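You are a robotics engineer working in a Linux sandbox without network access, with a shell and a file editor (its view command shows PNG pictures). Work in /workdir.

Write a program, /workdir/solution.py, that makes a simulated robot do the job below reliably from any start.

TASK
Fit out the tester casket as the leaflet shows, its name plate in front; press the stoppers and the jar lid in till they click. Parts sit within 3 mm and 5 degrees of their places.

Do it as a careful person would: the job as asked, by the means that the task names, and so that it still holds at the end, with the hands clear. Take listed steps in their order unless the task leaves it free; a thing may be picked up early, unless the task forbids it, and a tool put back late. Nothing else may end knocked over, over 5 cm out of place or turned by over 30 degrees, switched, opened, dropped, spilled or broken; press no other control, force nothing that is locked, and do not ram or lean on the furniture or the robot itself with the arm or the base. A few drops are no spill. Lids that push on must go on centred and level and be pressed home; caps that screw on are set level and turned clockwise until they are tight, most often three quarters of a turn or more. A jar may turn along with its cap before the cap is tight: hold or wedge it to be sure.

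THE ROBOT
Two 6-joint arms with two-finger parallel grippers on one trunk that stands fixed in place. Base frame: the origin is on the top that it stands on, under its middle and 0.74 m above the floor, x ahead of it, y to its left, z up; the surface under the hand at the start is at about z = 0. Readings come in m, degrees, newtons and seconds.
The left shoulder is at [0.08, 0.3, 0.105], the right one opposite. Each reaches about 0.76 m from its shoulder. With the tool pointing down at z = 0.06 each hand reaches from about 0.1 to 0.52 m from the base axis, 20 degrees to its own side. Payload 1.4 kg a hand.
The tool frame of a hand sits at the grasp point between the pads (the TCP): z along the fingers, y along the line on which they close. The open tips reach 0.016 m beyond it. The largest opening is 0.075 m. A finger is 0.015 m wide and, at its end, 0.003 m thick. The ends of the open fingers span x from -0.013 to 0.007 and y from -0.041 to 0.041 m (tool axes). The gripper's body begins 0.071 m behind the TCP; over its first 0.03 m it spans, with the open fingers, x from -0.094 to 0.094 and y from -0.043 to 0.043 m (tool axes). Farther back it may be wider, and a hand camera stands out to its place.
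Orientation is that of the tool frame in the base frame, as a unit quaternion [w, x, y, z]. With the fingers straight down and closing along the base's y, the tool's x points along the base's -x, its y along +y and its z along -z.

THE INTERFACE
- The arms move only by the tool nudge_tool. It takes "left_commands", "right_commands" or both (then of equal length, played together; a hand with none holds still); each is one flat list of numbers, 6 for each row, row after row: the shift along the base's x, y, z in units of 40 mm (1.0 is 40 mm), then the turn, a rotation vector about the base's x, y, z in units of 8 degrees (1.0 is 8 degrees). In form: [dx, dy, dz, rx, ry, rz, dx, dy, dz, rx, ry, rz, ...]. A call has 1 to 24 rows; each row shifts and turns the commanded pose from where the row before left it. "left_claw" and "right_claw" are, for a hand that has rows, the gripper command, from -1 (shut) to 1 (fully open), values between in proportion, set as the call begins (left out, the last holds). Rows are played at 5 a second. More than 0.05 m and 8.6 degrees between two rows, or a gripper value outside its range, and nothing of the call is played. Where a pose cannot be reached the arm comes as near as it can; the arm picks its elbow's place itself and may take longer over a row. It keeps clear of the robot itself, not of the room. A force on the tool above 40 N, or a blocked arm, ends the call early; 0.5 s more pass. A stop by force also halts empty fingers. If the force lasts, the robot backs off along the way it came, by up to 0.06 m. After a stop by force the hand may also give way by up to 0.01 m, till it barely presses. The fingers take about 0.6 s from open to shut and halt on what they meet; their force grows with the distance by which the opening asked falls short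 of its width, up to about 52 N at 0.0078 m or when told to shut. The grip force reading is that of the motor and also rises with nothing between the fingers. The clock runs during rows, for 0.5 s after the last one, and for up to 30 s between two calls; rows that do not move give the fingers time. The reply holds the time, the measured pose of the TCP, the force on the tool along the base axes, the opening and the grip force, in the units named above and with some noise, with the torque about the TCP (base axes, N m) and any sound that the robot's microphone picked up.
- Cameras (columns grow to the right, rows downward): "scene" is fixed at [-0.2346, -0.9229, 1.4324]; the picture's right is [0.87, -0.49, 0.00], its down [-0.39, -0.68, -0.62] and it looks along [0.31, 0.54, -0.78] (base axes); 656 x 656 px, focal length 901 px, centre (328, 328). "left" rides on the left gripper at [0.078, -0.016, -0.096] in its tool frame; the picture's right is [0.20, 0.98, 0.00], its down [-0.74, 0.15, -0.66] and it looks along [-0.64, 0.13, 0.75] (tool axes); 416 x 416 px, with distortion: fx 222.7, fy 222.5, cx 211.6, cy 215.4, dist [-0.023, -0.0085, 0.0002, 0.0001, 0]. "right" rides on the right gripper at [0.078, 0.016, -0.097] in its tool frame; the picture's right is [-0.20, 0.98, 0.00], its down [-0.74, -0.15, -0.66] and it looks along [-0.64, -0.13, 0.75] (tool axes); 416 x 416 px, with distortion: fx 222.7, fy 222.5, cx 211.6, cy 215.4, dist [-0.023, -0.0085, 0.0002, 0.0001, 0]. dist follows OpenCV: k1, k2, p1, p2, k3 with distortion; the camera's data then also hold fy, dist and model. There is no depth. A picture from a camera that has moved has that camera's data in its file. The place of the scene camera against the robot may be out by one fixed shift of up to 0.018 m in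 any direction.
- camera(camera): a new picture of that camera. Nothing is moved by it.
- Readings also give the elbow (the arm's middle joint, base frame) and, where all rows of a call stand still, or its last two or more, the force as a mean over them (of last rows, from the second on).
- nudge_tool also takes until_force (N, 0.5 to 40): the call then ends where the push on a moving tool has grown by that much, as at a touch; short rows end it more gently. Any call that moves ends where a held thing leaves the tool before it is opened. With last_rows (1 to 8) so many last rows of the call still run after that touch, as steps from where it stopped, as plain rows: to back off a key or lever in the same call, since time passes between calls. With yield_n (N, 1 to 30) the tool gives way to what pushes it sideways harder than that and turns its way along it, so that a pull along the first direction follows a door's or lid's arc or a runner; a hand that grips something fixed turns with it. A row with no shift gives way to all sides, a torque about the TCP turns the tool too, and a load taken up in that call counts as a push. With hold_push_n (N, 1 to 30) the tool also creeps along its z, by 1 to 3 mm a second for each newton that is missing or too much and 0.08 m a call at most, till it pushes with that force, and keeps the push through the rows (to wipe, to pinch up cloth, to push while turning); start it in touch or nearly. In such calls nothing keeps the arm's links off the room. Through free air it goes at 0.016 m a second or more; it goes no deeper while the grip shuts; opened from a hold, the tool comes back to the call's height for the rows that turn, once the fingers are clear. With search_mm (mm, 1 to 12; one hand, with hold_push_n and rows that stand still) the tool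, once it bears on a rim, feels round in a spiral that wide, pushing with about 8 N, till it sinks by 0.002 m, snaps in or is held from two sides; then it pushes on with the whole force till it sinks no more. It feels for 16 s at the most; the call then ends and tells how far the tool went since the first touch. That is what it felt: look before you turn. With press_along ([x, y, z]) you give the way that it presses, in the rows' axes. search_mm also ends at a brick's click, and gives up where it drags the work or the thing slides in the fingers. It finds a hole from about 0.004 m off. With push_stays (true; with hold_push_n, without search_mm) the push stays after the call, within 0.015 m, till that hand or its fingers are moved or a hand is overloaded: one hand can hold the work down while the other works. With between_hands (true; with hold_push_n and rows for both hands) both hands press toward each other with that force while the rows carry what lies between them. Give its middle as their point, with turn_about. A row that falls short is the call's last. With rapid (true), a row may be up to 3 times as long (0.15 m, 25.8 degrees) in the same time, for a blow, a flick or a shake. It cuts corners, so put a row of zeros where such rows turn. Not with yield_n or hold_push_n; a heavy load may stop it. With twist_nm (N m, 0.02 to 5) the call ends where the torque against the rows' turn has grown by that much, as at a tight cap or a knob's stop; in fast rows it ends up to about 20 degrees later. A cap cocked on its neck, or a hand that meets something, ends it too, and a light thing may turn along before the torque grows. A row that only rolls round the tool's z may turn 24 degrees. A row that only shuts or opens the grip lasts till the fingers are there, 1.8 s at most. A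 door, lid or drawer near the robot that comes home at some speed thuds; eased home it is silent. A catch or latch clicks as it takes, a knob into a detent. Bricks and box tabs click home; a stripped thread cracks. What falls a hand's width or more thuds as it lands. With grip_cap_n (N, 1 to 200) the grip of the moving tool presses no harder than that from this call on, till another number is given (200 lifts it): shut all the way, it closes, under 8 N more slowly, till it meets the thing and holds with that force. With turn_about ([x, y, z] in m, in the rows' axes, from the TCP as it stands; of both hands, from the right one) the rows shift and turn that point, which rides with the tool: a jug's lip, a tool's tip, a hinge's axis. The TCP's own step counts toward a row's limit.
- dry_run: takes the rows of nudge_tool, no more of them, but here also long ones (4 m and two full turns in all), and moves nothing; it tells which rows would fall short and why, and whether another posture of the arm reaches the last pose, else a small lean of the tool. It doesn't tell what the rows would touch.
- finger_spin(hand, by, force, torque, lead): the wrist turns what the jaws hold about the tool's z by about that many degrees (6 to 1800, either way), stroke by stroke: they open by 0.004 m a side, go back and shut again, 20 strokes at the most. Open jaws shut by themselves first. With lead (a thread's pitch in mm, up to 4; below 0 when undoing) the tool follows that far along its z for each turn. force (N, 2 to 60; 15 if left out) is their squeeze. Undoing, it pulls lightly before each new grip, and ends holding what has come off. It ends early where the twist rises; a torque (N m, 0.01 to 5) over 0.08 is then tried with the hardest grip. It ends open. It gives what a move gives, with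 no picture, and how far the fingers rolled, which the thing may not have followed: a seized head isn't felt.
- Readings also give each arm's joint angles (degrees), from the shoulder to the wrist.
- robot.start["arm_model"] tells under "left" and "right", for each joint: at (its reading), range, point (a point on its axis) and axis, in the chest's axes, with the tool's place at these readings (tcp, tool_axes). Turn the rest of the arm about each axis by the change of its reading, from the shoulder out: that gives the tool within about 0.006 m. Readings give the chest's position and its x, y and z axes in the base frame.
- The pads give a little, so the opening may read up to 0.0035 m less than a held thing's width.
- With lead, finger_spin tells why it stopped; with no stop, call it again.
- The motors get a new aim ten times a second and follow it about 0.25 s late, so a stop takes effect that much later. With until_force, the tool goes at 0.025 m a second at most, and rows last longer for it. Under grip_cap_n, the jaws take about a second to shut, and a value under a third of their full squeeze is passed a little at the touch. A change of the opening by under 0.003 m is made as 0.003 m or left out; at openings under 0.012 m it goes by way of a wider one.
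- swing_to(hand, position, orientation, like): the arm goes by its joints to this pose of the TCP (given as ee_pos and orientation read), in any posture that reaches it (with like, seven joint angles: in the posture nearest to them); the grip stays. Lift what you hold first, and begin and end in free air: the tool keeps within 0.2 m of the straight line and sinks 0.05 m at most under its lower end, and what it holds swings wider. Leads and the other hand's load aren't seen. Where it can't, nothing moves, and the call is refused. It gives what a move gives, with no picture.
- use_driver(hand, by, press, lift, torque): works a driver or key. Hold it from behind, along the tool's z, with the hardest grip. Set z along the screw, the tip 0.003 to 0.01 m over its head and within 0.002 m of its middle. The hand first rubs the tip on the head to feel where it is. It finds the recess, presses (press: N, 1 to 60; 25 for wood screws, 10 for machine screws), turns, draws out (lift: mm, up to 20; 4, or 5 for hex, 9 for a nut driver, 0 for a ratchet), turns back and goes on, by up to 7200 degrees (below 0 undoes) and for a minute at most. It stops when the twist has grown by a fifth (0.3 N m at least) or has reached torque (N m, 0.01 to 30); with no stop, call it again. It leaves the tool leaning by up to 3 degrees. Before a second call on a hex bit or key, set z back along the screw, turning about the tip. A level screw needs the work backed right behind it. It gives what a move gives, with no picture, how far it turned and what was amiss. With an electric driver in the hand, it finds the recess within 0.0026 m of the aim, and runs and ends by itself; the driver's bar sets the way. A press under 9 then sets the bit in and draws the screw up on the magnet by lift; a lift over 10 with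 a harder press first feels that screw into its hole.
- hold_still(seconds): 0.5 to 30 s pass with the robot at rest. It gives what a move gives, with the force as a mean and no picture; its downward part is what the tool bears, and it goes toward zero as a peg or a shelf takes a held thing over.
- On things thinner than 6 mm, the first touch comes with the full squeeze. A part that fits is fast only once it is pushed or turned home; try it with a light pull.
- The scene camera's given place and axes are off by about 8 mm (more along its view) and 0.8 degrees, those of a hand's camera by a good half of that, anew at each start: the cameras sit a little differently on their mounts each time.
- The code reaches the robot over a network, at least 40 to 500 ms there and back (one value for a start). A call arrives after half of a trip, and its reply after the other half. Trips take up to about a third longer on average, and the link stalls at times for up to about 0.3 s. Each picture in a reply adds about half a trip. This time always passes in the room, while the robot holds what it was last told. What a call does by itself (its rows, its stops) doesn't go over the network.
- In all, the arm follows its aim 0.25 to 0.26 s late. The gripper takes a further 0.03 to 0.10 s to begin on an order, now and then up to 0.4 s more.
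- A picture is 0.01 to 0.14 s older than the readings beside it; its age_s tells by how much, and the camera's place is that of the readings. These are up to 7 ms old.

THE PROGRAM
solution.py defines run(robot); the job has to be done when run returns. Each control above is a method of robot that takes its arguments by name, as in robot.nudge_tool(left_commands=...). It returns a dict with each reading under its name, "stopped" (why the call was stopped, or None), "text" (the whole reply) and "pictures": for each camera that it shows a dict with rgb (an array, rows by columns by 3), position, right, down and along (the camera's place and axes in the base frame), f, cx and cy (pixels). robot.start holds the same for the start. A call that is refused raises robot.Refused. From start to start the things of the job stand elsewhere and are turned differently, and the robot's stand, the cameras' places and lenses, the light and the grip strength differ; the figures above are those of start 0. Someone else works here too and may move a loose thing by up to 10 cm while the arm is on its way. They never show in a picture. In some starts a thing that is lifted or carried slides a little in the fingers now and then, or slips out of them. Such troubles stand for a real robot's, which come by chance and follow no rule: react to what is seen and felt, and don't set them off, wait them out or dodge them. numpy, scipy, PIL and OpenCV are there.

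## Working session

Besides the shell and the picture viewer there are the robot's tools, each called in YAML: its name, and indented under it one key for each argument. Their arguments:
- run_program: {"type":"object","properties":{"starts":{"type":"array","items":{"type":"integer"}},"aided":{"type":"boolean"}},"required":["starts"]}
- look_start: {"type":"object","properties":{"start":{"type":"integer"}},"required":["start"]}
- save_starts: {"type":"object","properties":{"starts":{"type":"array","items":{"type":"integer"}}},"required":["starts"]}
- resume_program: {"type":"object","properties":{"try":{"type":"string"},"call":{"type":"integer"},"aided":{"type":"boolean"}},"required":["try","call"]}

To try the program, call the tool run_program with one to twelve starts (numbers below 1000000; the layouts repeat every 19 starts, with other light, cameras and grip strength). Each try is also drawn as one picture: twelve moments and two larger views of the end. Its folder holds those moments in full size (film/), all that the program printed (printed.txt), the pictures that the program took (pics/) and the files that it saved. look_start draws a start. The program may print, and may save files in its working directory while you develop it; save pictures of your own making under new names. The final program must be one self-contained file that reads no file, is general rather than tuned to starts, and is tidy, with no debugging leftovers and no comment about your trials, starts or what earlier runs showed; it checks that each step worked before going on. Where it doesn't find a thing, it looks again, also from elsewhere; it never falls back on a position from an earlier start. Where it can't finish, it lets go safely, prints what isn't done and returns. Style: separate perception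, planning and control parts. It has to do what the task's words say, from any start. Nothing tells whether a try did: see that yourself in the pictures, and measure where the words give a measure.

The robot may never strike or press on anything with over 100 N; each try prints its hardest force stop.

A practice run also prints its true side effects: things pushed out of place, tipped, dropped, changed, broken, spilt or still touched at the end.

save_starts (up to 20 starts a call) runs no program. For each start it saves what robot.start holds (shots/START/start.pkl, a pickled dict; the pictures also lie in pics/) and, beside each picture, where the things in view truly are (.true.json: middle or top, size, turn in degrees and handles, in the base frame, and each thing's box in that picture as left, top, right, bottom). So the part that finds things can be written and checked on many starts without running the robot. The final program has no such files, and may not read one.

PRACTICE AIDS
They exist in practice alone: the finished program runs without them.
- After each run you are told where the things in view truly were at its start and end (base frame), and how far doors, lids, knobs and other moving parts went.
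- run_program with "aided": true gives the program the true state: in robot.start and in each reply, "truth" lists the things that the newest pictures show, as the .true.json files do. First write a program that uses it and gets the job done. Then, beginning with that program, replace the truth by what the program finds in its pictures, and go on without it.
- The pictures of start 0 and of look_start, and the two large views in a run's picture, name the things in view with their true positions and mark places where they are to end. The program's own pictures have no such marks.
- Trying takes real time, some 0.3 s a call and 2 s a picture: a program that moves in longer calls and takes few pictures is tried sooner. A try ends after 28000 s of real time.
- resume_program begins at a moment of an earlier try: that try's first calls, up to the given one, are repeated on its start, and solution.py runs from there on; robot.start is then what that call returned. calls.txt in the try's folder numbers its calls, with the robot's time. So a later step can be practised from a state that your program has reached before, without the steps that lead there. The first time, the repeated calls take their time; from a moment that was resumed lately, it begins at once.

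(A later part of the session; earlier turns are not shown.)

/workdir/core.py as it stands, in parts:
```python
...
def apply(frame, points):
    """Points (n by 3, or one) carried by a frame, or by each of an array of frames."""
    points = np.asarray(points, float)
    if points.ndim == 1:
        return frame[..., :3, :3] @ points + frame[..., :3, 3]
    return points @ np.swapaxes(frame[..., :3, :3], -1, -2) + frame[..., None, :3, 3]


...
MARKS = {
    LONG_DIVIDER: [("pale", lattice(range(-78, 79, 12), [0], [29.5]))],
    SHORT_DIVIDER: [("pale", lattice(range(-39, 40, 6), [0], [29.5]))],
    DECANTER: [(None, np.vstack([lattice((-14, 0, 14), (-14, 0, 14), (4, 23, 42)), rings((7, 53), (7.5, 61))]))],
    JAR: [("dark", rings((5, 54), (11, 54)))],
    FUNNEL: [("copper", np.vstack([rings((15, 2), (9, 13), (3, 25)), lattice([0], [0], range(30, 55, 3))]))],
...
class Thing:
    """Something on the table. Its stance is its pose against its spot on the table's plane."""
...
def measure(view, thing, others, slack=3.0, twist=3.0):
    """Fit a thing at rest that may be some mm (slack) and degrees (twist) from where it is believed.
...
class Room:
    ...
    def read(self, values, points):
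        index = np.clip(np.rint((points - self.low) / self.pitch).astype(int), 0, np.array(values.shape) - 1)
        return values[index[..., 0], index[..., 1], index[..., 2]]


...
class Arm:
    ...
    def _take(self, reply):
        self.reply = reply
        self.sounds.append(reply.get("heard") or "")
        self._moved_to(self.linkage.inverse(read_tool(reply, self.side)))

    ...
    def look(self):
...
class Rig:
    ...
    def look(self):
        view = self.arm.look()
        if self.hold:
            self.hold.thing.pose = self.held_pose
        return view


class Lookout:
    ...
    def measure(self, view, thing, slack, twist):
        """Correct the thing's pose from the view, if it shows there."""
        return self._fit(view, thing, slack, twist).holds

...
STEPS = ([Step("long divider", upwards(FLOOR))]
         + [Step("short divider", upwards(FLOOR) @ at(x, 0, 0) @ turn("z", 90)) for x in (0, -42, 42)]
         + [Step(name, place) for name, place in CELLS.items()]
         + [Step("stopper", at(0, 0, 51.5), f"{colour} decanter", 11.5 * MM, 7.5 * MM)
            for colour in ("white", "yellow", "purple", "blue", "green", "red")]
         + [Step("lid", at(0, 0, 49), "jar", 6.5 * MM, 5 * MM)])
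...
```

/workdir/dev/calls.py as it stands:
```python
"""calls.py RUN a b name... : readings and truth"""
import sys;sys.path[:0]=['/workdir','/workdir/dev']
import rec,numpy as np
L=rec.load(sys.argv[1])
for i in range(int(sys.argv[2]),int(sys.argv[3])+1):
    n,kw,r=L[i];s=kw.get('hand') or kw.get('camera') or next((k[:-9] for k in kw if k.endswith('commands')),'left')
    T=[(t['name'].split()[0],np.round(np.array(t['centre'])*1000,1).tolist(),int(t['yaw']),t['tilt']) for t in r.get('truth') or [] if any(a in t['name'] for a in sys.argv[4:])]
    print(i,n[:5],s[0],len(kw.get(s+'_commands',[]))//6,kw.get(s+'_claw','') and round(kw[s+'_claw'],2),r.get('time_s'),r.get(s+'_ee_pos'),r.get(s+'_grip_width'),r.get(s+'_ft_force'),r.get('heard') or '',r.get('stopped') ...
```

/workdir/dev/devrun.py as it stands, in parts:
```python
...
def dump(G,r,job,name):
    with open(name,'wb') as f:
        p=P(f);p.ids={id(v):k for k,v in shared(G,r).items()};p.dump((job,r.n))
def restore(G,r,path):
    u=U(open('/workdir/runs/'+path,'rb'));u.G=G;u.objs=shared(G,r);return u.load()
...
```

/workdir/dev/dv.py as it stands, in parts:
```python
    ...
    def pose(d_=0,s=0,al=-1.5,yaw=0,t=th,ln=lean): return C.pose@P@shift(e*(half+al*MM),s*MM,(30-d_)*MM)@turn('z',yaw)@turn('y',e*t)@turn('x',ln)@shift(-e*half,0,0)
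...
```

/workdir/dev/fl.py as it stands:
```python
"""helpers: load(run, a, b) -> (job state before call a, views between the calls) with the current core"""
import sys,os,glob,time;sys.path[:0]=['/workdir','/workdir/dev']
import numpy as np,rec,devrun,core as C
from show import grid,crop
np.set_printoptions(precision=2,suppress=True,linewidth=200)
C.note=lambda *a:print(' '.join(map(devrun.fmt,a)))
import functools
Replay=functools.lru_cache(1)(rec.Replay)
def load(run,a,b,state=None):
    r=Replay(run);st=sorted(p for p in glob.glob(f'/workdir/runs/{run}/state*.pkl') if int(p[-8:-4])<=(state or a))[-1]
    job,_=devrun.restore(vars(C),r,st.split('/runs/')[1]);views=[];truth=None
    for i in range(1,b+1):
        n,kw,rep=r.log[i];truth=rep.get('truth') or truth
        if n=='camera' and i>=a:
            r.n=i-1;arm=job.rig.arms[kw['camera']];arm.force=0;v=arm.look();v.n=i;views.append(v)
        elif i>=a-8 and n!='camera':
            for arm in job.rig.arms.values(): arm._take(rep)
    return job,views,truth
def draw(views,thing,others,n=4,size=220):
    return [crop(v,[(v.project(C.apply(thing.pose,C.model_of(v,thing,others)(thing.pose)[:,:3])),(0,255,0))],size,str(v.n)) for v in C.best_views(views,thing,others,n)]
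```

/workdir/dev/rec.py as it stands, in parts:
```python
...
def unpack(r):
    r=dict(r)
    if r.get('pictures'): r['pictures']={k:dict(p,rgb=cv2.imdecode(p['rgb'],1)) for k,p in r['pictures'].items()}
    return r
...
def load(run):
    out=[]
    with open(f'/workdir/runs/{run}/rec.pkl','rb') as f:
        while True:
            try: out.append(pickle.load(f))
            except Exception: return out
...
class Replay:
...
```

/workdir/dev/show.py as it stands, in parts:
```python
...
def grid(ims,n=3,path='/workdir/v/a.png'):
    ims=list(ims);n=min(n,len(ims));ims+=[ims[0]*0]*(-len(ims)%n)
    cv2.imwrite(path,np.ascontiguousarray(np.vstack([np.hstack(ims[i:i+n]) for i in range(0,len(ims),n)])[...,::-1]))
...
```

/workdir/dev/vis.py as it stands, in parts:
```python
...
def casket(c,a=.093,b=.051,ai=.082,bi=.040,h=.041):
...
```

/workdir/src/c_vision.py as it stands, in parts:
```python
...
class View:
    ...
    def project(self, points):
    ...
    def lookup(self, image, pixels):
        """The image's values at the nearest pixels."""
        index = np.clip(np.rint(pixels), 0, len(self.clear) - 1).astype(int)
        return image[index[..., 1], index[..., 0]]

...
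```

```bash
cd /workdir; awk '$1>=385 && $1<=490' runs/029_start144/log.txt | cut -c1-170 | head -60; echo; awk '$1>=575 && $1<=615' runs/029_start148/log.txt | cut -c1-170 | head -24
```

```text
387 took red decanter [0.1 -0.1 -2.5 0.1 0.2 -0.0]
388 width 17.30
393 grip red decanter 0.85 0.78 84 [0.7 -0.2 0.2 0.5 0.0 0.5] |T [0.227 0.052 0.092] 90 0
393 measure casket 0.79 0.50 245 [0.8 0.4 0.1] [-0.034 0.282 0.305] |T [0.206 -0.013 0.021] -90 0
398 entered [-0.3 -0.7 29.5] 0.96
404 entered [0.9 0.7 28.6] 1.95
410 entered [-1.7 -0.0 28.4] 2.10
411 TROUBLE the red decanter did not go in
416 grip red decanter 0.93 0.71 85 [0.4 -0.3 0.6 0.3 -3.8 0.3] |T [0.227 0.054 0.092] 90 5
416 measure casket 0.79 0.50 233 [0.253 0.190 0.163] [0.026 0.071 0.032] |T [0.206 -0.013 0.021] -90 0
421 entered [1.2 0.2 28.7] 1.83
427 entered [-0.2 0.3 28.7] 1.82
433 entered [0.1 -0.7 28.7] 1.76
434 TROUBLE the red decanter did not go in
439 grip red decanter 0.89 0.86 87 [-1.0 -0.3 -0.6 0.1 -4.7 0.8] |T [0.226 0.055 0.093] 90 4
439 measure casket 0.80 0.50 240 [-0.9 -0.6 -0.2] [-0.002 -0.078 -0.103] |T [0.206 -0.013 0.021] -90 0
444 entered [-1.2 -0.2 27.8] 2.69
450 entered [0.0 -0.7 27.2] 3.34
456 entered [0.1 1.6 27.3] 3.24
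457 TROUBLE the red decanter did not go in
462 grip red decanter 0.83 0.87 88 [-1.1 -0.2 -0.6 0.2 -5.4 0.5] |T [0.227 0.053 0.095] 90 4
462 measure casket 0.77 0.50 245 [0.771 0.584 0.373] [-0.014 -0.022 0.107] |T [0.206 -0.013 0.021] -90 0
467 entered [0.1 0.7 26.8] 3.72
470 entered [-1.5 -0.9 26.9] 3.62
475 entered [0.4 -1.2 27.0] 3.51
476 TROUBLE the red decanter did not go in
476 TROUBLE the red decanter did not go in
481 grip red decanter 0.88 0.83 85 [0.6 -0.1 0.1 0.2 -9.5 0.6] |T [0.338 0.060 0.060] 150 4
483 set down red decanter [-0.9 0.7 -0.9]
490 measure casket 0.89 0.50 231 [-0.242 -0.782 -0.303] [0.015 -0.188 -0.378] |T [0.206 -0.013 0.021] -90 0
490 measure funnel 0.89 0.81 93 [-0.3 -1.5 -0.2] [-0.242 0.149 0.003] |T [0.185 -0.075 0.038] 18 0
490 measure jar 0.92 0.78 168 [-0.439 0.049 -0.780] [-0.148 0.117 0.008] |T [0.226 -0.075 0.038] 144 0
490 measure blue decanter 0.79 0.92 106 [0.222 0.300 0.421] [-0.235 0.301 -0.380] |T [0.226 -0.033 0.042] -87 0
490 measure green decanter 0.76 0.91 120 [-0.0 -0.3 1.0] [-0.106 -0.323 -0.351] |T [0.226 0.010 0.042] -90 0
490 STEP red decanter (t 921 cpu 54)
490 plan red decanter left 0.41 True tilt 0.00 0.00 [0.339 0.061] [0.227 0.051]

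577 grip purple decanter 0.66 0.78 124 [-0.8 0.6 -0.4 -1.8 -0.2 -2.5] |T [0.192 0.069 0.090] 94 1
577 measure casket 0.78 0.50 160 [-0.9 0.3 0.4] [0.141 -0.036 0.078] |T [0.211 0.001 0.021] -90 0
582 entered [1.0 -0.9 28.9] 1.63
587 entered [0.2 -0.4 28.5] 1.98
593 entered [0.1 2.2 26.4] 4.11
594 seated [1.0 9.5 23.3]
594 TROUBLE the purple decanter did not reach the floor
599 grip purple decanter 0.86 0.80 126 [-0.5 0.9 -0.5 -2.9 -9.2 -1.6] |T [0.190 0.070 0.091] 96 7
599 measure casket 0.76 0.50 152 [-0.4 -0.8 -0.5] [-0.098 -0.113 -0.261] |T [0.211 0.001 0.021] -90 0
604 entered [0.4 0.2 25.3] 5.15
605 seated [0.2 1.3 2.8]
606 seated [0.1 1.3 -0.8]
610 measure casket 0.80 0.50 152 [1.4 0.5 0.3] [0.000 -0.059 0.153] |T [0.211 0.001 0.021] -90 0
610 measure purple decanter 0.72 0.83 99 [-1.2 -1.6 -0.2] [-0.1 0.1 -0.9] |T [0.190 0.064 0.042] 94 0
610 in purple decanter [1.6 -1.2 -0.2] |T [0.190 0.064 0.042] 94 0
610 STEP stopper of the white decanter (t 1066 cpu 65)
610 plan stopper right 2.13 True tilt 45.00 0.00 [0.171 -0.132] [0.191 -0.018]
615 measure stopper 0.87 0.92 70 [0.9 0.7 -0.4] [-1.2 -0.0 0.0] |T 
```

```bash
cd /workdir; cat dev/pics.py dev/pres.py dev/ent.py | cut -c1-220; awk '$1>=370 && $1<=386' runs/029_start144/log.txt | cut -c1-170 | tail -8;  awk '$1>=490 && $1<=520' runs/029_start144/log.txt | cut -c1-170 | grep "red\|enter\|seated"; python3 dev/calls.py 029_start144 393 411 | cut -c1-200
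```

```text
"""pics.py RUN a b [step] [cols] [size]: the program's pictures between two calls into v/a.png"""
import sys,os;sys.path[:0]=['/workdir','/workdir/dev']
import rec,numpy as np,cv2
from show import grid
if os.path.exists('/workdir/v/a.png'): os.remove('/workdir/v/a.png')
L=rec.load(sys.argv[1]);a,b=int(sys.argv[2]),int(sys.argv[3]);st,n,S=[int(x) for x in (sys.argv[4:]+['1','4','300'][len(sys.argv)-4:])];ims=[]
for i in range(a,min(b+1,len(L))):
    for k,p in (rec.unpack(L[i][2]).get('pictures') or {}).items():
        if L[i][0]=='camera':
            im=cv2.resize(np.ascontiguousarray(p['rgb'][::-1,::-1]),(S,S),interpolation=cv2.INTER_AREA if S<416 else cv2.INTER_CUBIC);cv2.putText(im,f'{i} {k}',(3,13),0,.45,(0,0,255),1);ims.append(im)
grid(ims[::st],n)
"""present/absent fits of the parts in the casket -> /tmp/pres.pkl"""
import sys,os,glob,pickle;sys.path[:0]=['/workdir','/workdir/dev']
import numpy as np,rec,devrun,core as C,multiprocessing as mp
def one(run):
    L=[l.split(' ',1) for l in open(f'/workdir/runs/{run}/log.txt').read().splitlines() if l[:1].isdigit()];L=[(int(a),b) for a,b in L]
    stop=min([n for n,l in L if l.startswith('LOST') and abs(float(l.split('[')[1].split()[0])-.21)<.04 and abs(float(l.split('[')[1].split()[1]))<.1 and n>300]+[9999])
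    grips={n for n,l in L if l.startswith('grip')};ns=sorted({n for n,l in L if l.startswith('measure casket') and n<=stop}-grips)
    start={};done={}
    for s in C.STEPS[4:]:
        start[s]=min([n for n,l in L if l.startswith(f'STEP {s} (')]+[9999]);done[s]=min([n for n,l in L if l.startswith(f'in {s} [')]+[9999])
    ns=[n for n in ns if n>=start[C.STEPS[4]]][::2];r=rec.Replay(run);out=[];states=sorted(glob.glob(f'/workdir/runs/{run}/state*.pkl'))
    for n in ns:
        job,_=devrun.restore(vars(C),r,[p for p in states if int(p[-8:-4])<=n][-1].split('/runs/')[1]);b=job.bench;arm=job.rig.arms[r.log[n][1]['camera']];arm.force=0
        for i in range(n-8,n):
            if r.log[i][0]!='camera': arm._take(r.log[i][2])
        r.n=n-1;v=arm.look();cas=b.casket;parts={}
        for s in C.STEPS[4:]:
            pl=(C.CELLS[s.host] if s.host else np.eye(4))@s.place;have=[p for p in b.parts if p.place is not None and p.name==s.part and np.linalg.norm((p.place-pl)[:3,3])<.01]
            parts[s]=have[0] if have else C.Thing(s.part,next(p.shape for p in b.parts if p.name==s.part),cas.pose@pl,C.upwards(pl[2,3]),pl)
        others=[t for t in b.known if (t.place is not None and 'divider' in t.name) or t is cas]+[parts[s] for s in parts if done[s]<=n]
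        f=C.measure(v,cas,others,2,1)
        if not f.holds: continue
        for t in others+list(parts.values()): t.pose=f.pose if t is cas else f.pose@t.place
        for s,p in parts.items():
            host=next((h for h in parts if h.part==s.host),None);cover=next((h for h in parts if h.host==s.part),None)
            if start[s]<n<done[s] or (host and done[host]>n) or (cover and start[cover]<n<done[cover]): continue
            g=C.measure(v,p,others,1.2,2);out.append((run,n,p.name,done[s]<=n,bool(cover and done[cover]<=n),g.support,g.tint,g.count,C.unit(v.eye-p.middle)[2],g.surprise))
    return out
if __name__=='__main__':
    runs=[d.split('/')[-1] for a in sys.argv[1:] for d in sorted(glob.glob(f'/workdir/runs/{a}*'))]
    with mp.Pool(2) as p: R=sum(p.map(one,runs,1),[])
    pickle.dump(R,open('/tmp/pres.pkl','wb'));print(len(R))
import glob,re,sys,numpy as np,collections
S=collections.defaultdict(list);miss=[]
for d in sorted(sum([glob.glob(f'/workdir/runs/{a}_start*') for a in sys.argv[1:]],[])):
    try: L=open(d+'/log.txt').read().splitlines()
    except Exception: continue
    cur=None;first=False
    for l in L:
        w=l.split()
        if len(w)<2: continue
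        if w[1]=='STEP': cur=w[2] if w[3][0]=='(' or w[2] in('stopper','lid') else w[3]
        if w[1]=='plan': tilt=float(w[w.index('tilt')+1]);first=True
        if w[1]=='entered':
            v=[float(x) for x in re.findall(r'-?[\d.]+',l.split('entered')[1])]
            if first: S[cur].append(v+[tilt])
            if first and v[3]<(2.4 if cur in('stopper','lid') else 4.5): miss.append((d.split('/')[-1],w[0],cur,tilt,v[:2],v[3]))
            first=False
for k,v in S.items():
    v=np.array(v);ok=v[:,3]>(2.4 if k in('stopper','lid') else 4.5)
    print(k,len(v),'miss',(~ok).sum(),'mean',v[ok,:2].mean(0).round(2),'sd',v[ok,:2].std(0).round(2),'depth',np.percentile(v[ok,3],[0,5,50,100]).round(1))
for m in miss:
    if m[2]!='stopper': print(*m)
print('sequences')
for d in sorted(sum([glob.glob(f'/workdir/runs/{a}_start*') for a in sys.argv[1:]],[])):
    try: L=open(d+'/log.txt').read().splitlines()
    except Exception: continue
    seq=[]
    for l in L+['0 grip x']:
        w=l.split()
        if len(w)<2: continue
        if w[1]=='entered': seq.append('(%.1f %.1f) %.1f'%tuple(float(x) for i,x in enumerate(re.findall(r'-?[\d.]+',l.split('entered')[1])) if i!=2));n=w[0]
        if w[1]=='grip':
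            if len(seq)>2 and '107' not in d: print(d.split('/')[-1],n,cur,' '.join(seq))
            seq=[];cur=w[2]
372 measure casket 0.82 0.50 229 [-0.307 -0.359 -0.288] [-0.033 -0.209 -0.118] |T [0.206 -0.013 0.021] -90 0
372 measure green decanter 0.79 0.79 105 [-0.7 1.2 -0.4] [0.113 0.009 0.025] |T [0.226 0.010 0.042] -90 0
372 in green decanter [-1.2 -0.7 -0.4] |T [0.226 0.010 0.042] -90 0
372 STEP red decanter (t 734 cpu 50)
372 plan red decanter left 0.51 True tilt 15.00 0.00 [0.513 0.282] [0.226 0.051]
376 measure red decanter 0.87 0.90 141 [1.8 -1.0 -0.8] [-0.0 -0.2 2.0] |T [0.514 0.281 0.032] 135 0
381 measure red decanter 0.87 0.90 135 [-0.158 0.494 0.565] [-0.052 -0.076 -0.098] |T [0.514 0.281 0.032] 135 0
490 STEP red decanter (t 921 cpu 54)
490 plan red decanter left 0.41 True tilt 0.00 0.00 [0.339 0.061] [0.227 0.051]
492 measure red decanter 0.86 0.92 125 [-0.602 0.735 -0.640] [0.020 -0.018 -0.736] |T [0.338 0.061 0.032] 150 0
496 measure red decanter 0.84 0.83 157 [0.0 -0.5 1.0] [0.041 -0.139 0.646] |T [0.338 0.061 0.032] 150 0
500 took red decanter [0.5 -0.5 -0.1 0.0 0.2 0.1]
506 grip red decanter 0.84 0.65 87 [-1.0 -0.2 0.4 0.4 0.1 1.2] |T [0.230 0.053 0.096] 0 2
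511 entered [-0.5 -0.0 22.1] 8.39
512 seated [-0.488 -0.024 0.444]
516 measure red decanter 0.77 0.82 135 [-0.491 -0.287 0.109] [-0.1 0.1 2.0] |T [0.226 0.051 0.042] -2 0
516 in red decanter [0.285 -0.492 0.108] |T [0.226 0.051 0.042] -2 0
393 camer l 0  None None None None  
394 nudge l 5  776.1 [0.2301, 0.0548, 0.1125] 0.0173 [0.4, -1.6, 1.9]  
395 nudge l 3  777.5 [0.2319, 0.0559, 0.1152] 0.0173 [-0.3, 0.2, -3.9]  
396 nudge l 3  778.8 [0.2316, 0.0531, 0.1169] 0.0173 [-2.3, 2.4, -2.0]  
397 nudge l 3  780.2 [0.2303, 0.0557, 0.1123] 0.0173 [0.0, 1.2, -1.0]  
398 nudge l 6  782.1 [0.2301, 0.0545, 0.1113] 0.0173 [0.4, -2.0, 6.9]  
399 nudge l 4  783.6 [0.231, 0.0553, 0.1165] 0.0173 [-4.3, 3.5, -2.4]  
400 nudge l 3  785.0 [0.2333, 0.0526, 0.1146] 0.0173 [-3.0, 2.8, -1.3]  
401 nudge l 3  786.3 [0.234, 0.0542, 0.1149] 0.0173 [-2.4, 1.2, -2.2]  
402 nudge l 3  787.7 [0.2325, 0.0537, 0.1149] 0.0173 [2.0, -0.9, -0.7]  
403 nudge l 3  789.0 [0.2311, 0.055, 0.1155] 0.0173 [3.4, -1.9, 0.1]  
404 nudge l 7  791.2 [0.2312, 0.0529, 0.1104] 0.0173 [0.9, -2.4, 7.3]  
405 nudge l 4  792.7 [0.2324, 0.0547, 0.1161] 0.0173 [-2.2, 2.3, -3.5]  
406 nudge l 3  794.1 [0.2326, 0.0551, 0.1147] 0.0173 [1.6, -3.2, 0.9]  
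407 nudge l 3  795.4 [0.2317, 0.0577, 0.1143] 0.0173 [1.5, -2.8, 0.7]  
408 nudge l 3  796.8 [0.2321, 0.0573, 0.1146] 0.0173 [-0.9, 0.7, -1.2]  
409 nudge l 3  798.1 [0.2316, 0.057, 0.1143] 0.0173 [-1.6, 2.1, -2.5]  
410 nudge l 7  800.3 [0.2326, 0.0564, 0.1103] 0.0173 [0.4, -2.3, 7.9]  
411 nudge l 4  801.8 [0.2322, 0.0565, 0.1175] 0.0173 [-0.1, 0.2, -3.0]  
```

```bash
cd /workdir; cat > /tmp/t.py <<'EOF'
import sys,os;sys.path[:0]=['/workdir','/workdir/dev']
import rec,numpy as np,cv2
from show import grid
if os.path.exists('v/a.png'): os.remove('v/a.png')
ims=[]
for run,ns in (('029_start144',(393,416,462)),('029_start142',(199,201,213))):
    L=rec.load(run)
    for i in ns:
        for k,p in rec.unpack(L[i][2])['pictures'].items():
            im=np.ascontiguousarray(p['rgb'][::-1,::-1]);cv2.putText(im,f'{i} {k}',(3,13),0,.45,(0,0,255),1);ims.append(im)
grid(ims,3)
EOF
python3 /tmp/t.py
```

```text
(no output)
```

View /workdir/v/a.png

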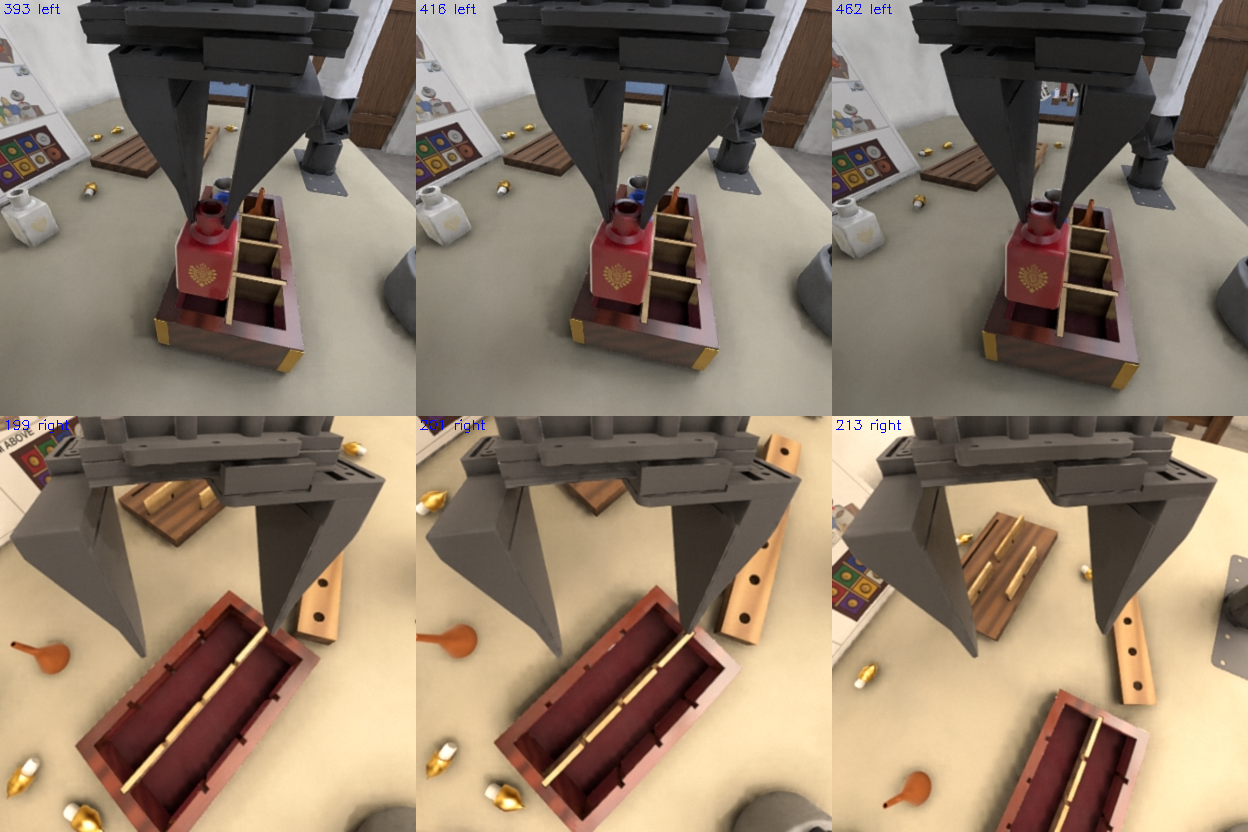

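```bash
cd /workdir; export OMP_NUM_THREADS=1 OPENBLAS_NUM_THREADS=1; cat > dev/presd.py <<'EOF'
"""present/absent fits of the dividers in the casket"""
import sys,os,glob,pickle;sys.path[:0]=['/workdir','/workdir/dev']
import numpy as np,rec,devrun,core as C,multiprocessing as mp
def one(run):
    L=[l.split(' ',1) for l in open(f'/workdir/runs/{run}/log.txt').read().splitlines() if l[:1].isdigit()];L=[(int(a),b) for a,b in L]
    done=[n for n,l in L if l.startswith('in ') and 'divider' in l]
    if len(done)<4: done=[190]+[9999]*3 if '142' in run else None
    if not done: return []
    grips={n for n,l in L if l.startswith('grip')};t0=min(n for n,l in L if l.startswith('STEP long'))
    ns=sorted({n for n,l in L if l.startswith('measure casket') and t0<n<=min(done[3],260 if '142' in run else 999)}-grips)
    r=rec.Replay(run);out=[];states=sorted(glob.glob(f'/workdir/runs/{run}/state*.pkl'))
    ns=[i for i in range(t0-12,t0+1) if r.log[i][0]=='camera'][-2:]+ns
    for n in ns:
        job,_=devrun.restore(vars(C),r,[p for p in states if int(p[-8:-4])<=max(n,t0)][-1].split('/runs/')[1]);b=job.bench;arm=job.rig.arms[r.log[n][1]['camera']];arm.force=0
        for i in range(n-8,n):
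            if r.log[i][0]!='camera': arm._take(r.log[i][2])
        r.n=n-1;v=arm.look();cas=b.casket
        parts=[C.Thing(s.part,C.LONG_DIVIDER if 'long' in s.part else C.SHORT_DIVIDER,cas.pose@s.place,C.IN_CASKET,s.place) for s in C.STEPS[:4]]
        others=[cas]+[p for p,d in zip(parts,done) if d<=n+8]
        f=C.measure(v,cas,others,2,1)
        if not f.holds: continue
        for t in [cas]+parts: t.pose=f.pose if t is cas else f.pose@t.place
        for p,d in zip(parts,done):
            g=C.measure(v,p,others,1.2,2);out.append((run,n,p.name,d<=n+8,g.support,g.tint,g.count))
    return out
if __name__=='__main__':
    runs=[d.split('/')[-1] for a in sys.argv[1:] for d in sorted(glob.glob(f'/workdir/runs/{a}*'))]
    with mp.Pool(2) as p: R=sum(p.map(one,runs,1),[])
    pickle.dump(R,open('/tmp/presd.pkl','wb'))
    for nm in ('long divider','short divider'):
        for pr in (True,False):
            a=np.array([x[4:] for x in R if x[2]==nm and x[3]==pr and x[6]>30]);print(nm,pr,len(a),'support',np.percentile(a[:,0],[0,2,10,50,90,98,100]).round(2),'tint',np.percentile(a[:,1],[0,2,10,50,90,98,100]).round(2))
EOF
timeout 500 python3 dev/presd.py 028 029; awk '$1>=585 && $1<=660' runs/029_start141/log.txt | grep -v " find \| sound " | cut -c1-130 | head -30; python3 dev/ent.py 025 026 027 028 029 | head -8
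```

```text
long divider True 81 support [0.8  0.86 0.9  0.96 0.99 1.   1.  ] tint [0.12 0.27 0.69 0.88 0.96 0.96 0.96]
long divider False 40 support [0.1  0.1  0.15 0.38 0.52 0.56 0.56] tint [0.03 0.03 0.03 0.03 0.03 0.03 0.03]
short divider True 115 support [0.88 0.92 0.96 1.   1.   1.   1.  ] tint [0.41 0.61 0.81 0.97 0.97 0.97 0.97]
short divider False 237 support [0.06 0.1  0.17 0.29 0.55 0.63 0.78] tint [0.03 0.03 0.03 0.03 0.19 0.25 0.31]
586 measure casket 0.91 0.50 275 [-1.5 0.8 0.3] [0.035 -0.088 0.143] |T [0.214 -0.006 0.021] -90 0
586 measure stopper 0.65 0.88 46 [-0.8 -0.0 -0.7] [0.203 0.172 0.002] |T [0.191 -0.027 0.079] -61 2
586 in stopper of the white decanter [0.0 -0.8 -0.7]
586 STEP stopper of the yellow decanter (t 1142 cpu 64)
586 plan stopper left 3.67 True tilt 45.00 0.00 [0.213 -0.188] [0.192 0.015]
592 measure stopper 0.91 0.90 70 [4.5 1.2 -0.2] [0.009 0.010 0.002] |T [0.191 -0.027 0.079] -61 2
597 measure stopper 0.50 0.35 38 [2.2 -0.2 -0.7] [0.8 -0.0 0.0] |T [0.191 -0.027 0.079] -61 2
597 LOST stopper [0.218 -0.187 0.009]
609 FOUND stopper [0.227 -0.170 0.009] [0.5 0.8 0.0] False |T [0.191 -0.027 0.079] -61 2
609 plan stopper left 4.97 True tilt 45.00 0.00 [0.217 -0.186] [0.192 0.015]
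611 measure stopper 0.84 0.91 75 [0.2 -1.2 -0.1] [2.2 0.0 0.0] |T [0.191 -0.027 0.079] -61 2
616 measure stopper 0.74 0.22 31 [0.241 0.555 -0.650] [-0.673 -0.055 0.001] |T [0.191 -0.027 0.079] -61 2
616 LOST stopper [0.217 -0.187 0.009]
628 FOUND stopper [0.227 -0.170 0.009] [0.5 0.9 0.0] False |T [0.191 -0.027 0.079] -61 2
628 plan stopper right 5.17 False tilt 105.00 0.00 [0.217 -0.186] [0.364 -0.016]
633 measure stopper 0.92 0.87 71 [-2.1 -0.1 -0.3] [-1.6 -0.0 -0.0] |T [0.191 -0.027 0.079] -61 2
637 measure stopper 0.75 0.89 93 [2.4 0.5 -0.1] [0.778 -0.067 0.012] |T [0.191 -0.027 0.079] -61 2
640 took stopper [0.6 0.3 0.4 -0.1 -0.3 -0.4]
641 width 16.10
645 grip stopper 0.90 0.73 42 [0.2 -0.1 -0.2 0.0 -0.0 0.1] |T [0.191 -0.027 0.079] -61 2
647 set down stopper [-0.6 -1.6 -1.2]
650 plan stopper left 2.68 True tilt 45.00 0.00 [0.363 -0.017] [0.192 0.015]
654 measure stopper 0.89 0.94 71 [-6.1 -3.9 -0.5] [-2.1 0.0 -0.0] |T [0.191 -0.027 0.079] -61 2
658 measure stopper 0.75 0.74 56 [-0.0 0.5 1.1] [0.083 0.021 0.005] |T [0.191 -0.027 0.079] -61 2
funnel 42 miss 4 mean [-0.22 -0.42] sd [0.59 0.8 ] depth [ 4.9  5.6  7.7 11.6]
jar 42 miss 1 mean [0.01 0.2 ] sd [0.6  0.51] depth [ 5.2  5.6  7.4 11.7]
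decanter 248 miss 20 mean [-0.32 -0.27] sd [0.63 0.67] depth [ 4.7  6.1  7.7 12.1]
stopper 234 miss 12 mean [ 1.19 -0.07] sd [0.52 0.85] depth [3.2 3.7 4.6 6.2]
lid 38 miss 5 mean [ 0.12 -0.31] sd [0.74 0.81] depth [3.3 3.4 4.1 4.9]
025_start101 532 decanter 0.0 [0.0, 1.3] 1.2
025_start104 352 funnel 0.0 [-0.1, -0.9] 2.99
025_start104 539 decanter 0.0 [-0.3, -1.1] 2.42
```

```bash
cd /workdir; export OMP_NUM_THREADS=1 OPENBLAS_NUM_THREADS=1; cat src/c_vision.py; cat > /tmp/t.py <<'EOF'
import sys,os;sys.path[:0]=['/workdir','/workdir/dev']
import fl,numpy as np,core as C,cv2
job,views,truth=fl.load('029_start142',196,203)
th=C.Thing('long divider',C.LONG_DIVIDER,job.bench.casket.pose@C.IN_CASKET,C.IN_CASKET)
for v in views:
    f=C.measure(v,th,[job.bench.casket],2,2);p=v.project(C.apply(f.pose,C.MARKS[C.LONG_DIVIDER][0][1]))
    rgb=v.lookup(v.smooth,p)[::3];b=(rgb/v.table_colour*C.TABLE_COLOUR).astype(np.float32)
    print(v.table_colour,f.tint,rgb.round().tolist(),cv2.cvtColor(b[None],cv2.COLOR_RGB2HSV)[0].round(2).tolist())
EOF
python3 /tmp/t.py | cut -c1-420;  grep "measure .*divider\|grip .*divider" runs/029_start142/log.txt | head -5 | cut -c1-100
```

```text
# ======================================================================================
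# Perception: pictures and edge fitting
# ======================================================================================


class View:
    """One picture with its lens and the camera's pose as far as it is known."""

    DIRECTIONS = 12

    def __init__(self, picture):
        self.rgb = np.asarray(picture["rgb"])  # DEV
        self.focal = np.array([picture["f"], picture.get("fy", picture["f"])], float)
        self.centre = np.array([picture["cx"], picture["cy"]]) - 0.5
        self.distortion = np.array(picture.get("dist", np.zeros(5)), float)
        self.pose = shift(picture["position"])
        axes = np.c_[picture["right"], picture["down"], picture["along"]]
        self.pose[:3, :3] = Rotation.from_matrix(axes).as_matrix()
        self.smooth = cv2.GaussianBlur(np.asarray(picture["rgb"], np.float32), (0, 0), 0.55)
        self.dim = 0.15 * float(np.median(self.smooth)) + 5
        self.clear = np.zeros(self.smooth.shape[:2], bool)
        self.clear[3:-3, 3:-3] = True
        self.posture = self.table_colour = self._distances = None

    @property
    def eye(self):
        return self.pose[:3, 3]

    def project(self, points):
        local = (points - self.eye) @ self.pose[:3, :3]
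        depth = np.maximum(local[..., 2], 1e-3)
        x, y = local[..., 0] / depth, local[..., 1] / depth
        k1, k2, p1, p2 = self.distortion[:4]
        r2 = np.minimum(x * x + y * y, 2.5)
        gain = 1 + r2 * (k1 + k2 * r2)
        flat = np.stack([x * gain + 2 * p1 * x * y + p2 * (r2 + 2 * x * x),
                         y * gain + 2 * p2 * x * y + p1 * (r2 + 2 * y * y)], -1)
        return flat * self.focal + self.centre

    def rays(self, pixels):
        lens = np.array([[self.focal[0], 0, self.centre[0]], [0, self.focal[1], self.centre[1]], [0, 0, 1]])
        flat = cv2.undistortPoints(np.array(pixels, float).reshape(-1, 1, 2), lens, self.distortion)[:, 0]
        return np.c_[flat, np.ones(len(flat))] @ self.pose[:3, :3].T

    def at_height(self, pixels, z):
        rays = self.rays(pixels)
        return self.eye + rays * (z - self.eye[2]) / np.minimum(rays[:, 2:], -1e-3)

    def lookup(self, image, pixels):
        """The image's values at the nearest pixels."""
        index = np.clip(np.rint(pixels), 0, len(self.clear) - 1).astype(int)
        return image[index[..., 1], index[..., 0]]

    def colours(self, pixels):
        grid = pixels.astype(np.float32).reshape(len(pixels), -1, 2)
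        values = cv2.remap(self.smooth, grid, None, cv2.INTER_CUBIC, borderMode=cv2.BORDER_REPLICATE)
        return np.maximum(values, 0).reshape(pixels.shape[:-1] + (3,))

    def outline(self, points, margin):
        """The pixels that a convex body covers."""
        mask = np.zeros(self.clear.shape, np.uint8)
        points = points[unit(points - self.eye) @ self.pose[:3, 2] > 0.1]
        if len(points):
            hull = cv2.convexHull(np.rint(self.project(points)).astype(np.int32))
            cv2.polylines(cv2.fillPoly(mask, [hull], 1), [hull], True, 1, 2 * margin + 1)
        return mask > 0

    def cover_hand(self, tool, opening):
        for piece in both_fingers(np.concatenate([FINGER_CORNERS[:-1], FINGER_CORNERS[1:]], 1) * MM, opening):
            self.clear &= ~self.outline(apply(tool, piece), 2)
        self.clear &= ~self.outline(apply(tool, HAND_BODY.corners), 4)
        self.clear[345:] = False

    def edge_distances(self):
        """For each direction, the distance of every pixel from an edge that runs that way, in eighths of a pixel."""
        if self._distances is None:
            image = cv2.GaussianBlur(np.log(self.smooth + self.dim), (0, 0), 0.6)
            gx, gy = cv2.Sobel(image, cv2.CV_32F, 1, 0) / 8, cv2.Sobel(image, cv2.CV_32F, 0, 1) / 8
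            even, odd = (gx * gx - gy * gy).mean(2), 2 * (gx * gy).mean(2)
            angle, strength = np.arctan2(odd, even) / 2, np.sqrt(np.hypot(even, odd))
            rows, columns = np.indices(angle.shape, np.float32)
            ridge = strength > 0.03
            for sign in (1, -1):
                ridge &= strength >= cv2.remap(strength, columns + sign * np.cos(angle),
                                               rows + sign * np.sin(angle), cv2.INTER_LINEAR)
            layers = [ridge & (np.cos(2 * (angle - k * np.pi / self.DIRECTIONS)) > 0.8) for k in range(self.DIRECTIONS)]
            distances = np.stack([cv2.distanceTransform((~layer).astype(np.uint8), cv2.DIST_L2, 3) for layer in layers])
            self._distances = np.minimum(8 * distances + 0.5, 255).astype(np.uint8)
        return self._distances


@dataclass
class Fit:
    """A model laid on a picture."""

    pose: np.ndarray
    information: np.ndarray  # what the picture alone tells about a twist of the pose
    support: float  # the share of the visible edge points that lie on an edge
    count: int  # how many edge points were visible
    surprise: float  # how far the pose is from the expected one, in standard deviations
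    tint: float = 1.0  # how well the colours inside the edges are the thing's

    @property
    def merit(self):
        """Near 1 for a thing that is plainly there, under 0.5 for one that is not."""
        return self.support * min(1.0, self.count / 22) * min(1.0, self.tint / 0.35)

    @property
    def holds(self):
        """Whether a thing that was expected is there; many edges outweigh a colour that gloss or shade has changed."""
        return self.merit > 0.5 or (self.support > 0.72 and self.count > 100)


NO_FIT = Fit(np.eye(4), np.zeros((6, 6)), 0.0, 0, 0.0)


def edge_pixels(view, edges, poses):
    """Where edge points fall in the picture, and the edges' normals there."""
    pixels = view.project(apply(poses, edges[:, :3]))
    along = unit(view.project(apply(poses, edges[:, :3] + 2e-4 * edges[:, 3:6])) - pixels)
    return pixels, along[..., ::-1] * [-1, 1]


def rough_scores(view, edges, poses, blur):
    """How well each of many poses puts the edges on like-directed edges of the picture."""
    pixels, normals = edge_pixels(view, edges, poses)
    layer = np.rint(heading(normals) / 180 * view.DIRECTIONS).astype(int) % view.DIRECTIONS
    index = np.clip(np.rint(pixels), 0, len(view.clear) - 1).astype(int)
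    near = np.exp(-0.5 * (np.arange(256) / (8 * blur)) ** 2)[view.edge_distances()[layer, index[..., 1], index[..., 0]]]
    return np.where(view.clear[index[..., 1], index[..., 0]], near, 0.35).mean(-1)


def seek_edges(view, pixels, normals, reach):
    """Offsets along the normals to the likeliest edge, and its contrast."""
    steps = np.arange(-reach - 1, reach + 1.01, 0.5)
    line = pixels[:, None] + steps[:, None] * normals[:, None]
    sideways = (normals[:, ::-1] * [1, -1])[:, None]
    profile = view.colours(np.stack([line - sideways, line, line + sideways], 2)).mean(2)
    change = profile[:, 2:] - profile[:, :-2]
    slope = np.linalg.norm(change, axis=-1)
    contrast = np.linalg.norm(change / (profile[:, 1:-1] + view.dim), axis=-1)[:, 1:-1]
    before, middle, after = slope[:, :-2], slope[:, 1:-1], slope[:, 2:]
    contrast = contrast * ((middle >= before) & (middle > after))
    offsets = steps[2:-2] + 0.25 * (before - after) / np.minimum(before - 2 * middle + after, -1e-6)
    best = np.arange(len(pixels)), (np.sqrt(contrast) * np.exp(-0.5 * (steps[2:-2] / reach) ** 2)).argmax(1)
    return np.clip(offsets[best], -reach - 1, reach + 1), contrast[best]


def refine(view, model, expected, covariance, start=None, reaches=(3, 2, 1.5, 1.5)):
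    """Pull a model onto the picture's edges. model(pose) gives its visible edge points."""
    twist = np.zeros(6) if start is None else start.copy()
    stiffness = np.linalg.inv(covariance)
    nudges = np.vstack([np.zeros(6), 1e-5 * np.eye(6)])
    for reach in reaches:
        pose = expected @ from_twist(twist)
        edges = model(pose)
        edges = edges[view.lookup(view.clear, view.project(apply(pose, edges[:, :3])))]
        if len(edges) < 8:
            return Fit(expected, np.zeros((6, 6)), 0.0, len(edges), 0.0)
        pixels, normals = edge_pixels(view, edges, pose)
        offsets, contrast = seek_edges(view, pixels, normals, reach)
        found = pixels + offsets[:, None] * normals
        trust = np.clip(contrast / 0.08 - 0.4, 0, 1) * min(1.0, 60 / len(edges)) / (reach / 3) ** 2
        for _ in range(3):
            trial = view.project(apply(expected @ from_twist(twist + nudges), edges[:, :3]))
            misses = ((trial - found) * normals).sum(-1)
            slopes = (misses[1:] - misses[0]).T / 1e-5
            weights = trust / (1 + (misses[0] * 2.5 / reach) ** 2) ** 2
            information = slopes.T @ (slopes * weights[:, None])
            twist -= np.linalg.solve(information + stiffness, slopes.T @ (weights * misses[0]) + stiffness @ twist)
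    support = np.mean((np.abs(misses[0]) < 0.8) & (contrast > 0.05))
    return Fit(expected @ from_twist(twist), information, support, len(edges), np.sqrt(twist @ stiffness @ twist))


def locate(view, model, expected, covariance, tint=None, samples=2400, keep=4):
    """Search all round the expected pose, then refine the best few guesses. tint(poses) rates their colours."""
    edges = model(expected)
    if len(edges) < 8:
        return Fit(expected, np.zeros((6, 6)), 0.0, 0, 0.0)
    edges = edges[np.linspace(0, len(edges) - 1, min(80, len(edges))).astype(int)]
    random, root = np.random.default_rng(0), np.linalg.cholesky(covariance)
    guesses = np.zeros((1, 6))
    for scatter, blur, share in ((1.2, 2.2, 1.0), (0.3, 1.5, 0.5), (0.1, 1.2, 0.25)):
        guesses = np.repeat(guesses, int(samples * share) // len(guesses), 0)
        guesses = guesses + scatter * random.normal(size=guesses.shape)
        poses = expected @ from_twist(guesses @ root.T)
        scores = rough_scores(view, edges, poses, blur) + (0.4 * tint(poses) if tint else 0)
        guesses = guesses[np.argsort(0.003 * (guesses**2).sum(1) - scores)[:30]]
    fits = [refine(view, model, expected, covariance, start) for start in [*(guesses[:keep] @ root.T), None]]
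    for fit in fits if tint else ():
        fit.tint = tint(fit.pose)
    return max(fits, key=lambda fit: fit.support * min(1.0, fit.count / 30) + 0.4 * fit.tint - 0.004 * fit.surprise**2)
[210.81 183.48 142.57] 0.49384266 [[200.0, 168.0, 119.0], [111.0, 75.0, 37.0], [213.0, 160.0, 94.0], [254.0, 222.0, 145.0], [254.0, 236.0, 163.0]] [[46.95000076293945, 0.28999999165534973, 1.0199999809265137], [35.77000045776367, 0.6000000238418579, 0.5699999928474426], [39.63999938964844, 0.4699999988079071, 1.090000033378601], [55.45000076293945, 0.3199999928474426, 1.2999999523162842], [68.33000183105469, 0.259999
[210.81 183.48 142.57] 0.33360508 [[255.0, 229.0, 157.0], [154.0, 112.0, 69.0], [254.0, 203.0, 129.0], [255.0, 226.0, 155.0], [252.0, 233.0, 170.0]] [[60.33000183105469, 0.27000001072883606, 1.309999942779541], [35.869998931884766, 0.4699999988079071, 0.7900000214576721], [43.91999816894531, 0.38999998569488525, 1.2999999523162842], [57.880001068115234, 0.27000001072883606, 1.309999942779541], [68.05999755859375, 0.2
[210.81 183.48 142.57] 0.11614663 [[255.0, 233.0, 163.0], [126.0, 83.0, 53.0], [255.0, 217.0, 145.0], [255.0, 223.0, 156.0], [255.0, 240.0, 179.0]] [[65.01000213623047, 0.25, 1.3300000429153442], [28.09000015258789, 0.5, 0.6399999856948853], [50.599998474121094, 0.3199999928474426, 1.309999942779541], [55.2400016784668, 0.27000001072883606, 1.309999942779541], [74.72000122070312, 0.20999999344348907, 1.37000000476837
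[210.81 183.48 142.57] 0.15480168 [[255.0, 249.0, 174.0], [57.0, 22.0, 14.0], [255.0, 230.0, 147.0], [255.0, 228.0, 151.0], [255.0, 243.0, 173.0]] [[79.69000244140625, 0.25999999046325684, 1.4299999475479126], [11.539999961853027, 0.7099999785423279, 0.28999999165534973], [61.150001525878906, 0.3199999928474426, 1.309999942779541], [59.5099983215332, 0.30000001192092896, 1.309999942779541], [75.41999816894531, 0.2399
161 measure long divider 0.65 0.86 172 [1.0 -1.4 0.6] [-0.011 0.004 0.188] |T [0.473 -0.210 0.022] -
165 measure long divider 0.92 0.85 99 [-0.322 0.742 -0.068] [0.006 -0.089 -0.012] |T [0.473 -0.210 0
177 grip long divider 0.88 0.24 65 [-0.2 0.1 0.0 0.2 -0.0 0.0] |T [0.207 0.009 0.075] 90 0
196 measure long divider 0.98 0.49 101 [0.405 -0.395 -0.397] [-0.063 0.093 0.008] |T [0.208 0.010 0.
199 measure long divider 0.81 0.34 145 [-0.005 0.291 -0.192] [0.096 -0.127 -0.181] |T [0.208 0.010 0
```

```bash
cd /workdir; export OMP_NUM_THREADS=1 OPENBLAS_NUM_THREADS=1; timeout 570 python3 dev/pres.py 029_start14[013-8] 028_start13[2-7]; python3 - <<'EOF'
import pickle,numpy as np
R=pickle.load(open('/tmp/pres.pkl','rb'))
for nm in ('funnel','jar','white decanter','decanter','stopper','lid'):
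    for pr in (True,False):
        a=np.array([x[5:8] for x in R if x[2].endswith(nm) and x[3]==pr and not x[4] and x[7]>=25])
        if len(a): print(nm,pr,len(a),'sup',np.percentile(a[:,0],[0,2,10,50,90,98,100]).round(2),'tint',np.percentile(a[:,1],[0,2,10,50,90,98,100]).round(2))
EOF
```

```text
2569
funnel True 154 sup [0.7  0.75 0.8  0.88 0.96 1.   1.  ] tint [0.29 0.59 0.67 0.85 0.97 0.98 0.98]
funnel False 14 sup [0.38 0.38 0.39 0.48 0.62 0.65 0.66] tint [0.02 0.02 0.04 0.07 0.11 0.13 0.13]
jar True 137 sup [0.53 0.62 0.73 0.9  0.96 0.98 1.  ] tint [0.03 0.32 0.59 0.87 0.97 0.97 0.97]
jar False 14 sup [0.18 0.18 0.22 0.27 0.44 0.49 0.49] tint [0.17 0.17 0.17 0.25 0.25 0.44 0.5 ]
white decanter True 26 sup [0.55 0.56 0.65 0.74 0.89 0.95 0.98] tint [0.39 0.43 0.57 0.75 0.84 0.86 0.86]
white decanter False 41 sup [0.16 0.27 0.37 0.54 0.67 0.7  0.71] tint [0.01 0.01 0.01 0.01 0.02 0.11 0.19]
decanter True 373 sup [0.55 0.61 0.68 0.77 0.86 0.94 1.  ] tint [0.23 0.4  0.58 0.83 0.92 0.97 0.99]
decanter False 227 sup [0.06 0.19 0.26 0.44 0.62 0.7  0.79] tint [0.01 0.01 0.01 0.01 0.05 0.1  0.19]
stopper True 419 sup [0.55 0.61 0.67 0.79 0.89 0.97 1.  ] tint [0.59 0.62 0.72 0.84 0.93 0.96 0.98]
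stopper False 326 sup [0.11 0.21 0.29 0.57 0.78 0.9  1.  ] tint [0.02 0.02 0.02 0.02 0.07 0.98 0.98]
lid True 31 sup [0.75 0.78 0.8  0.86 0.89 0.95 1.  ] tint [0.7  0.73 0.76 0.97 0.98 0.98 0.98]
lid False 129 sup [0.26 0.39 0.52 0.76 0.87 0.96 1.  ] tint [0.02 0.02 0.05 0.16 0.37 0.52 0.57]
```

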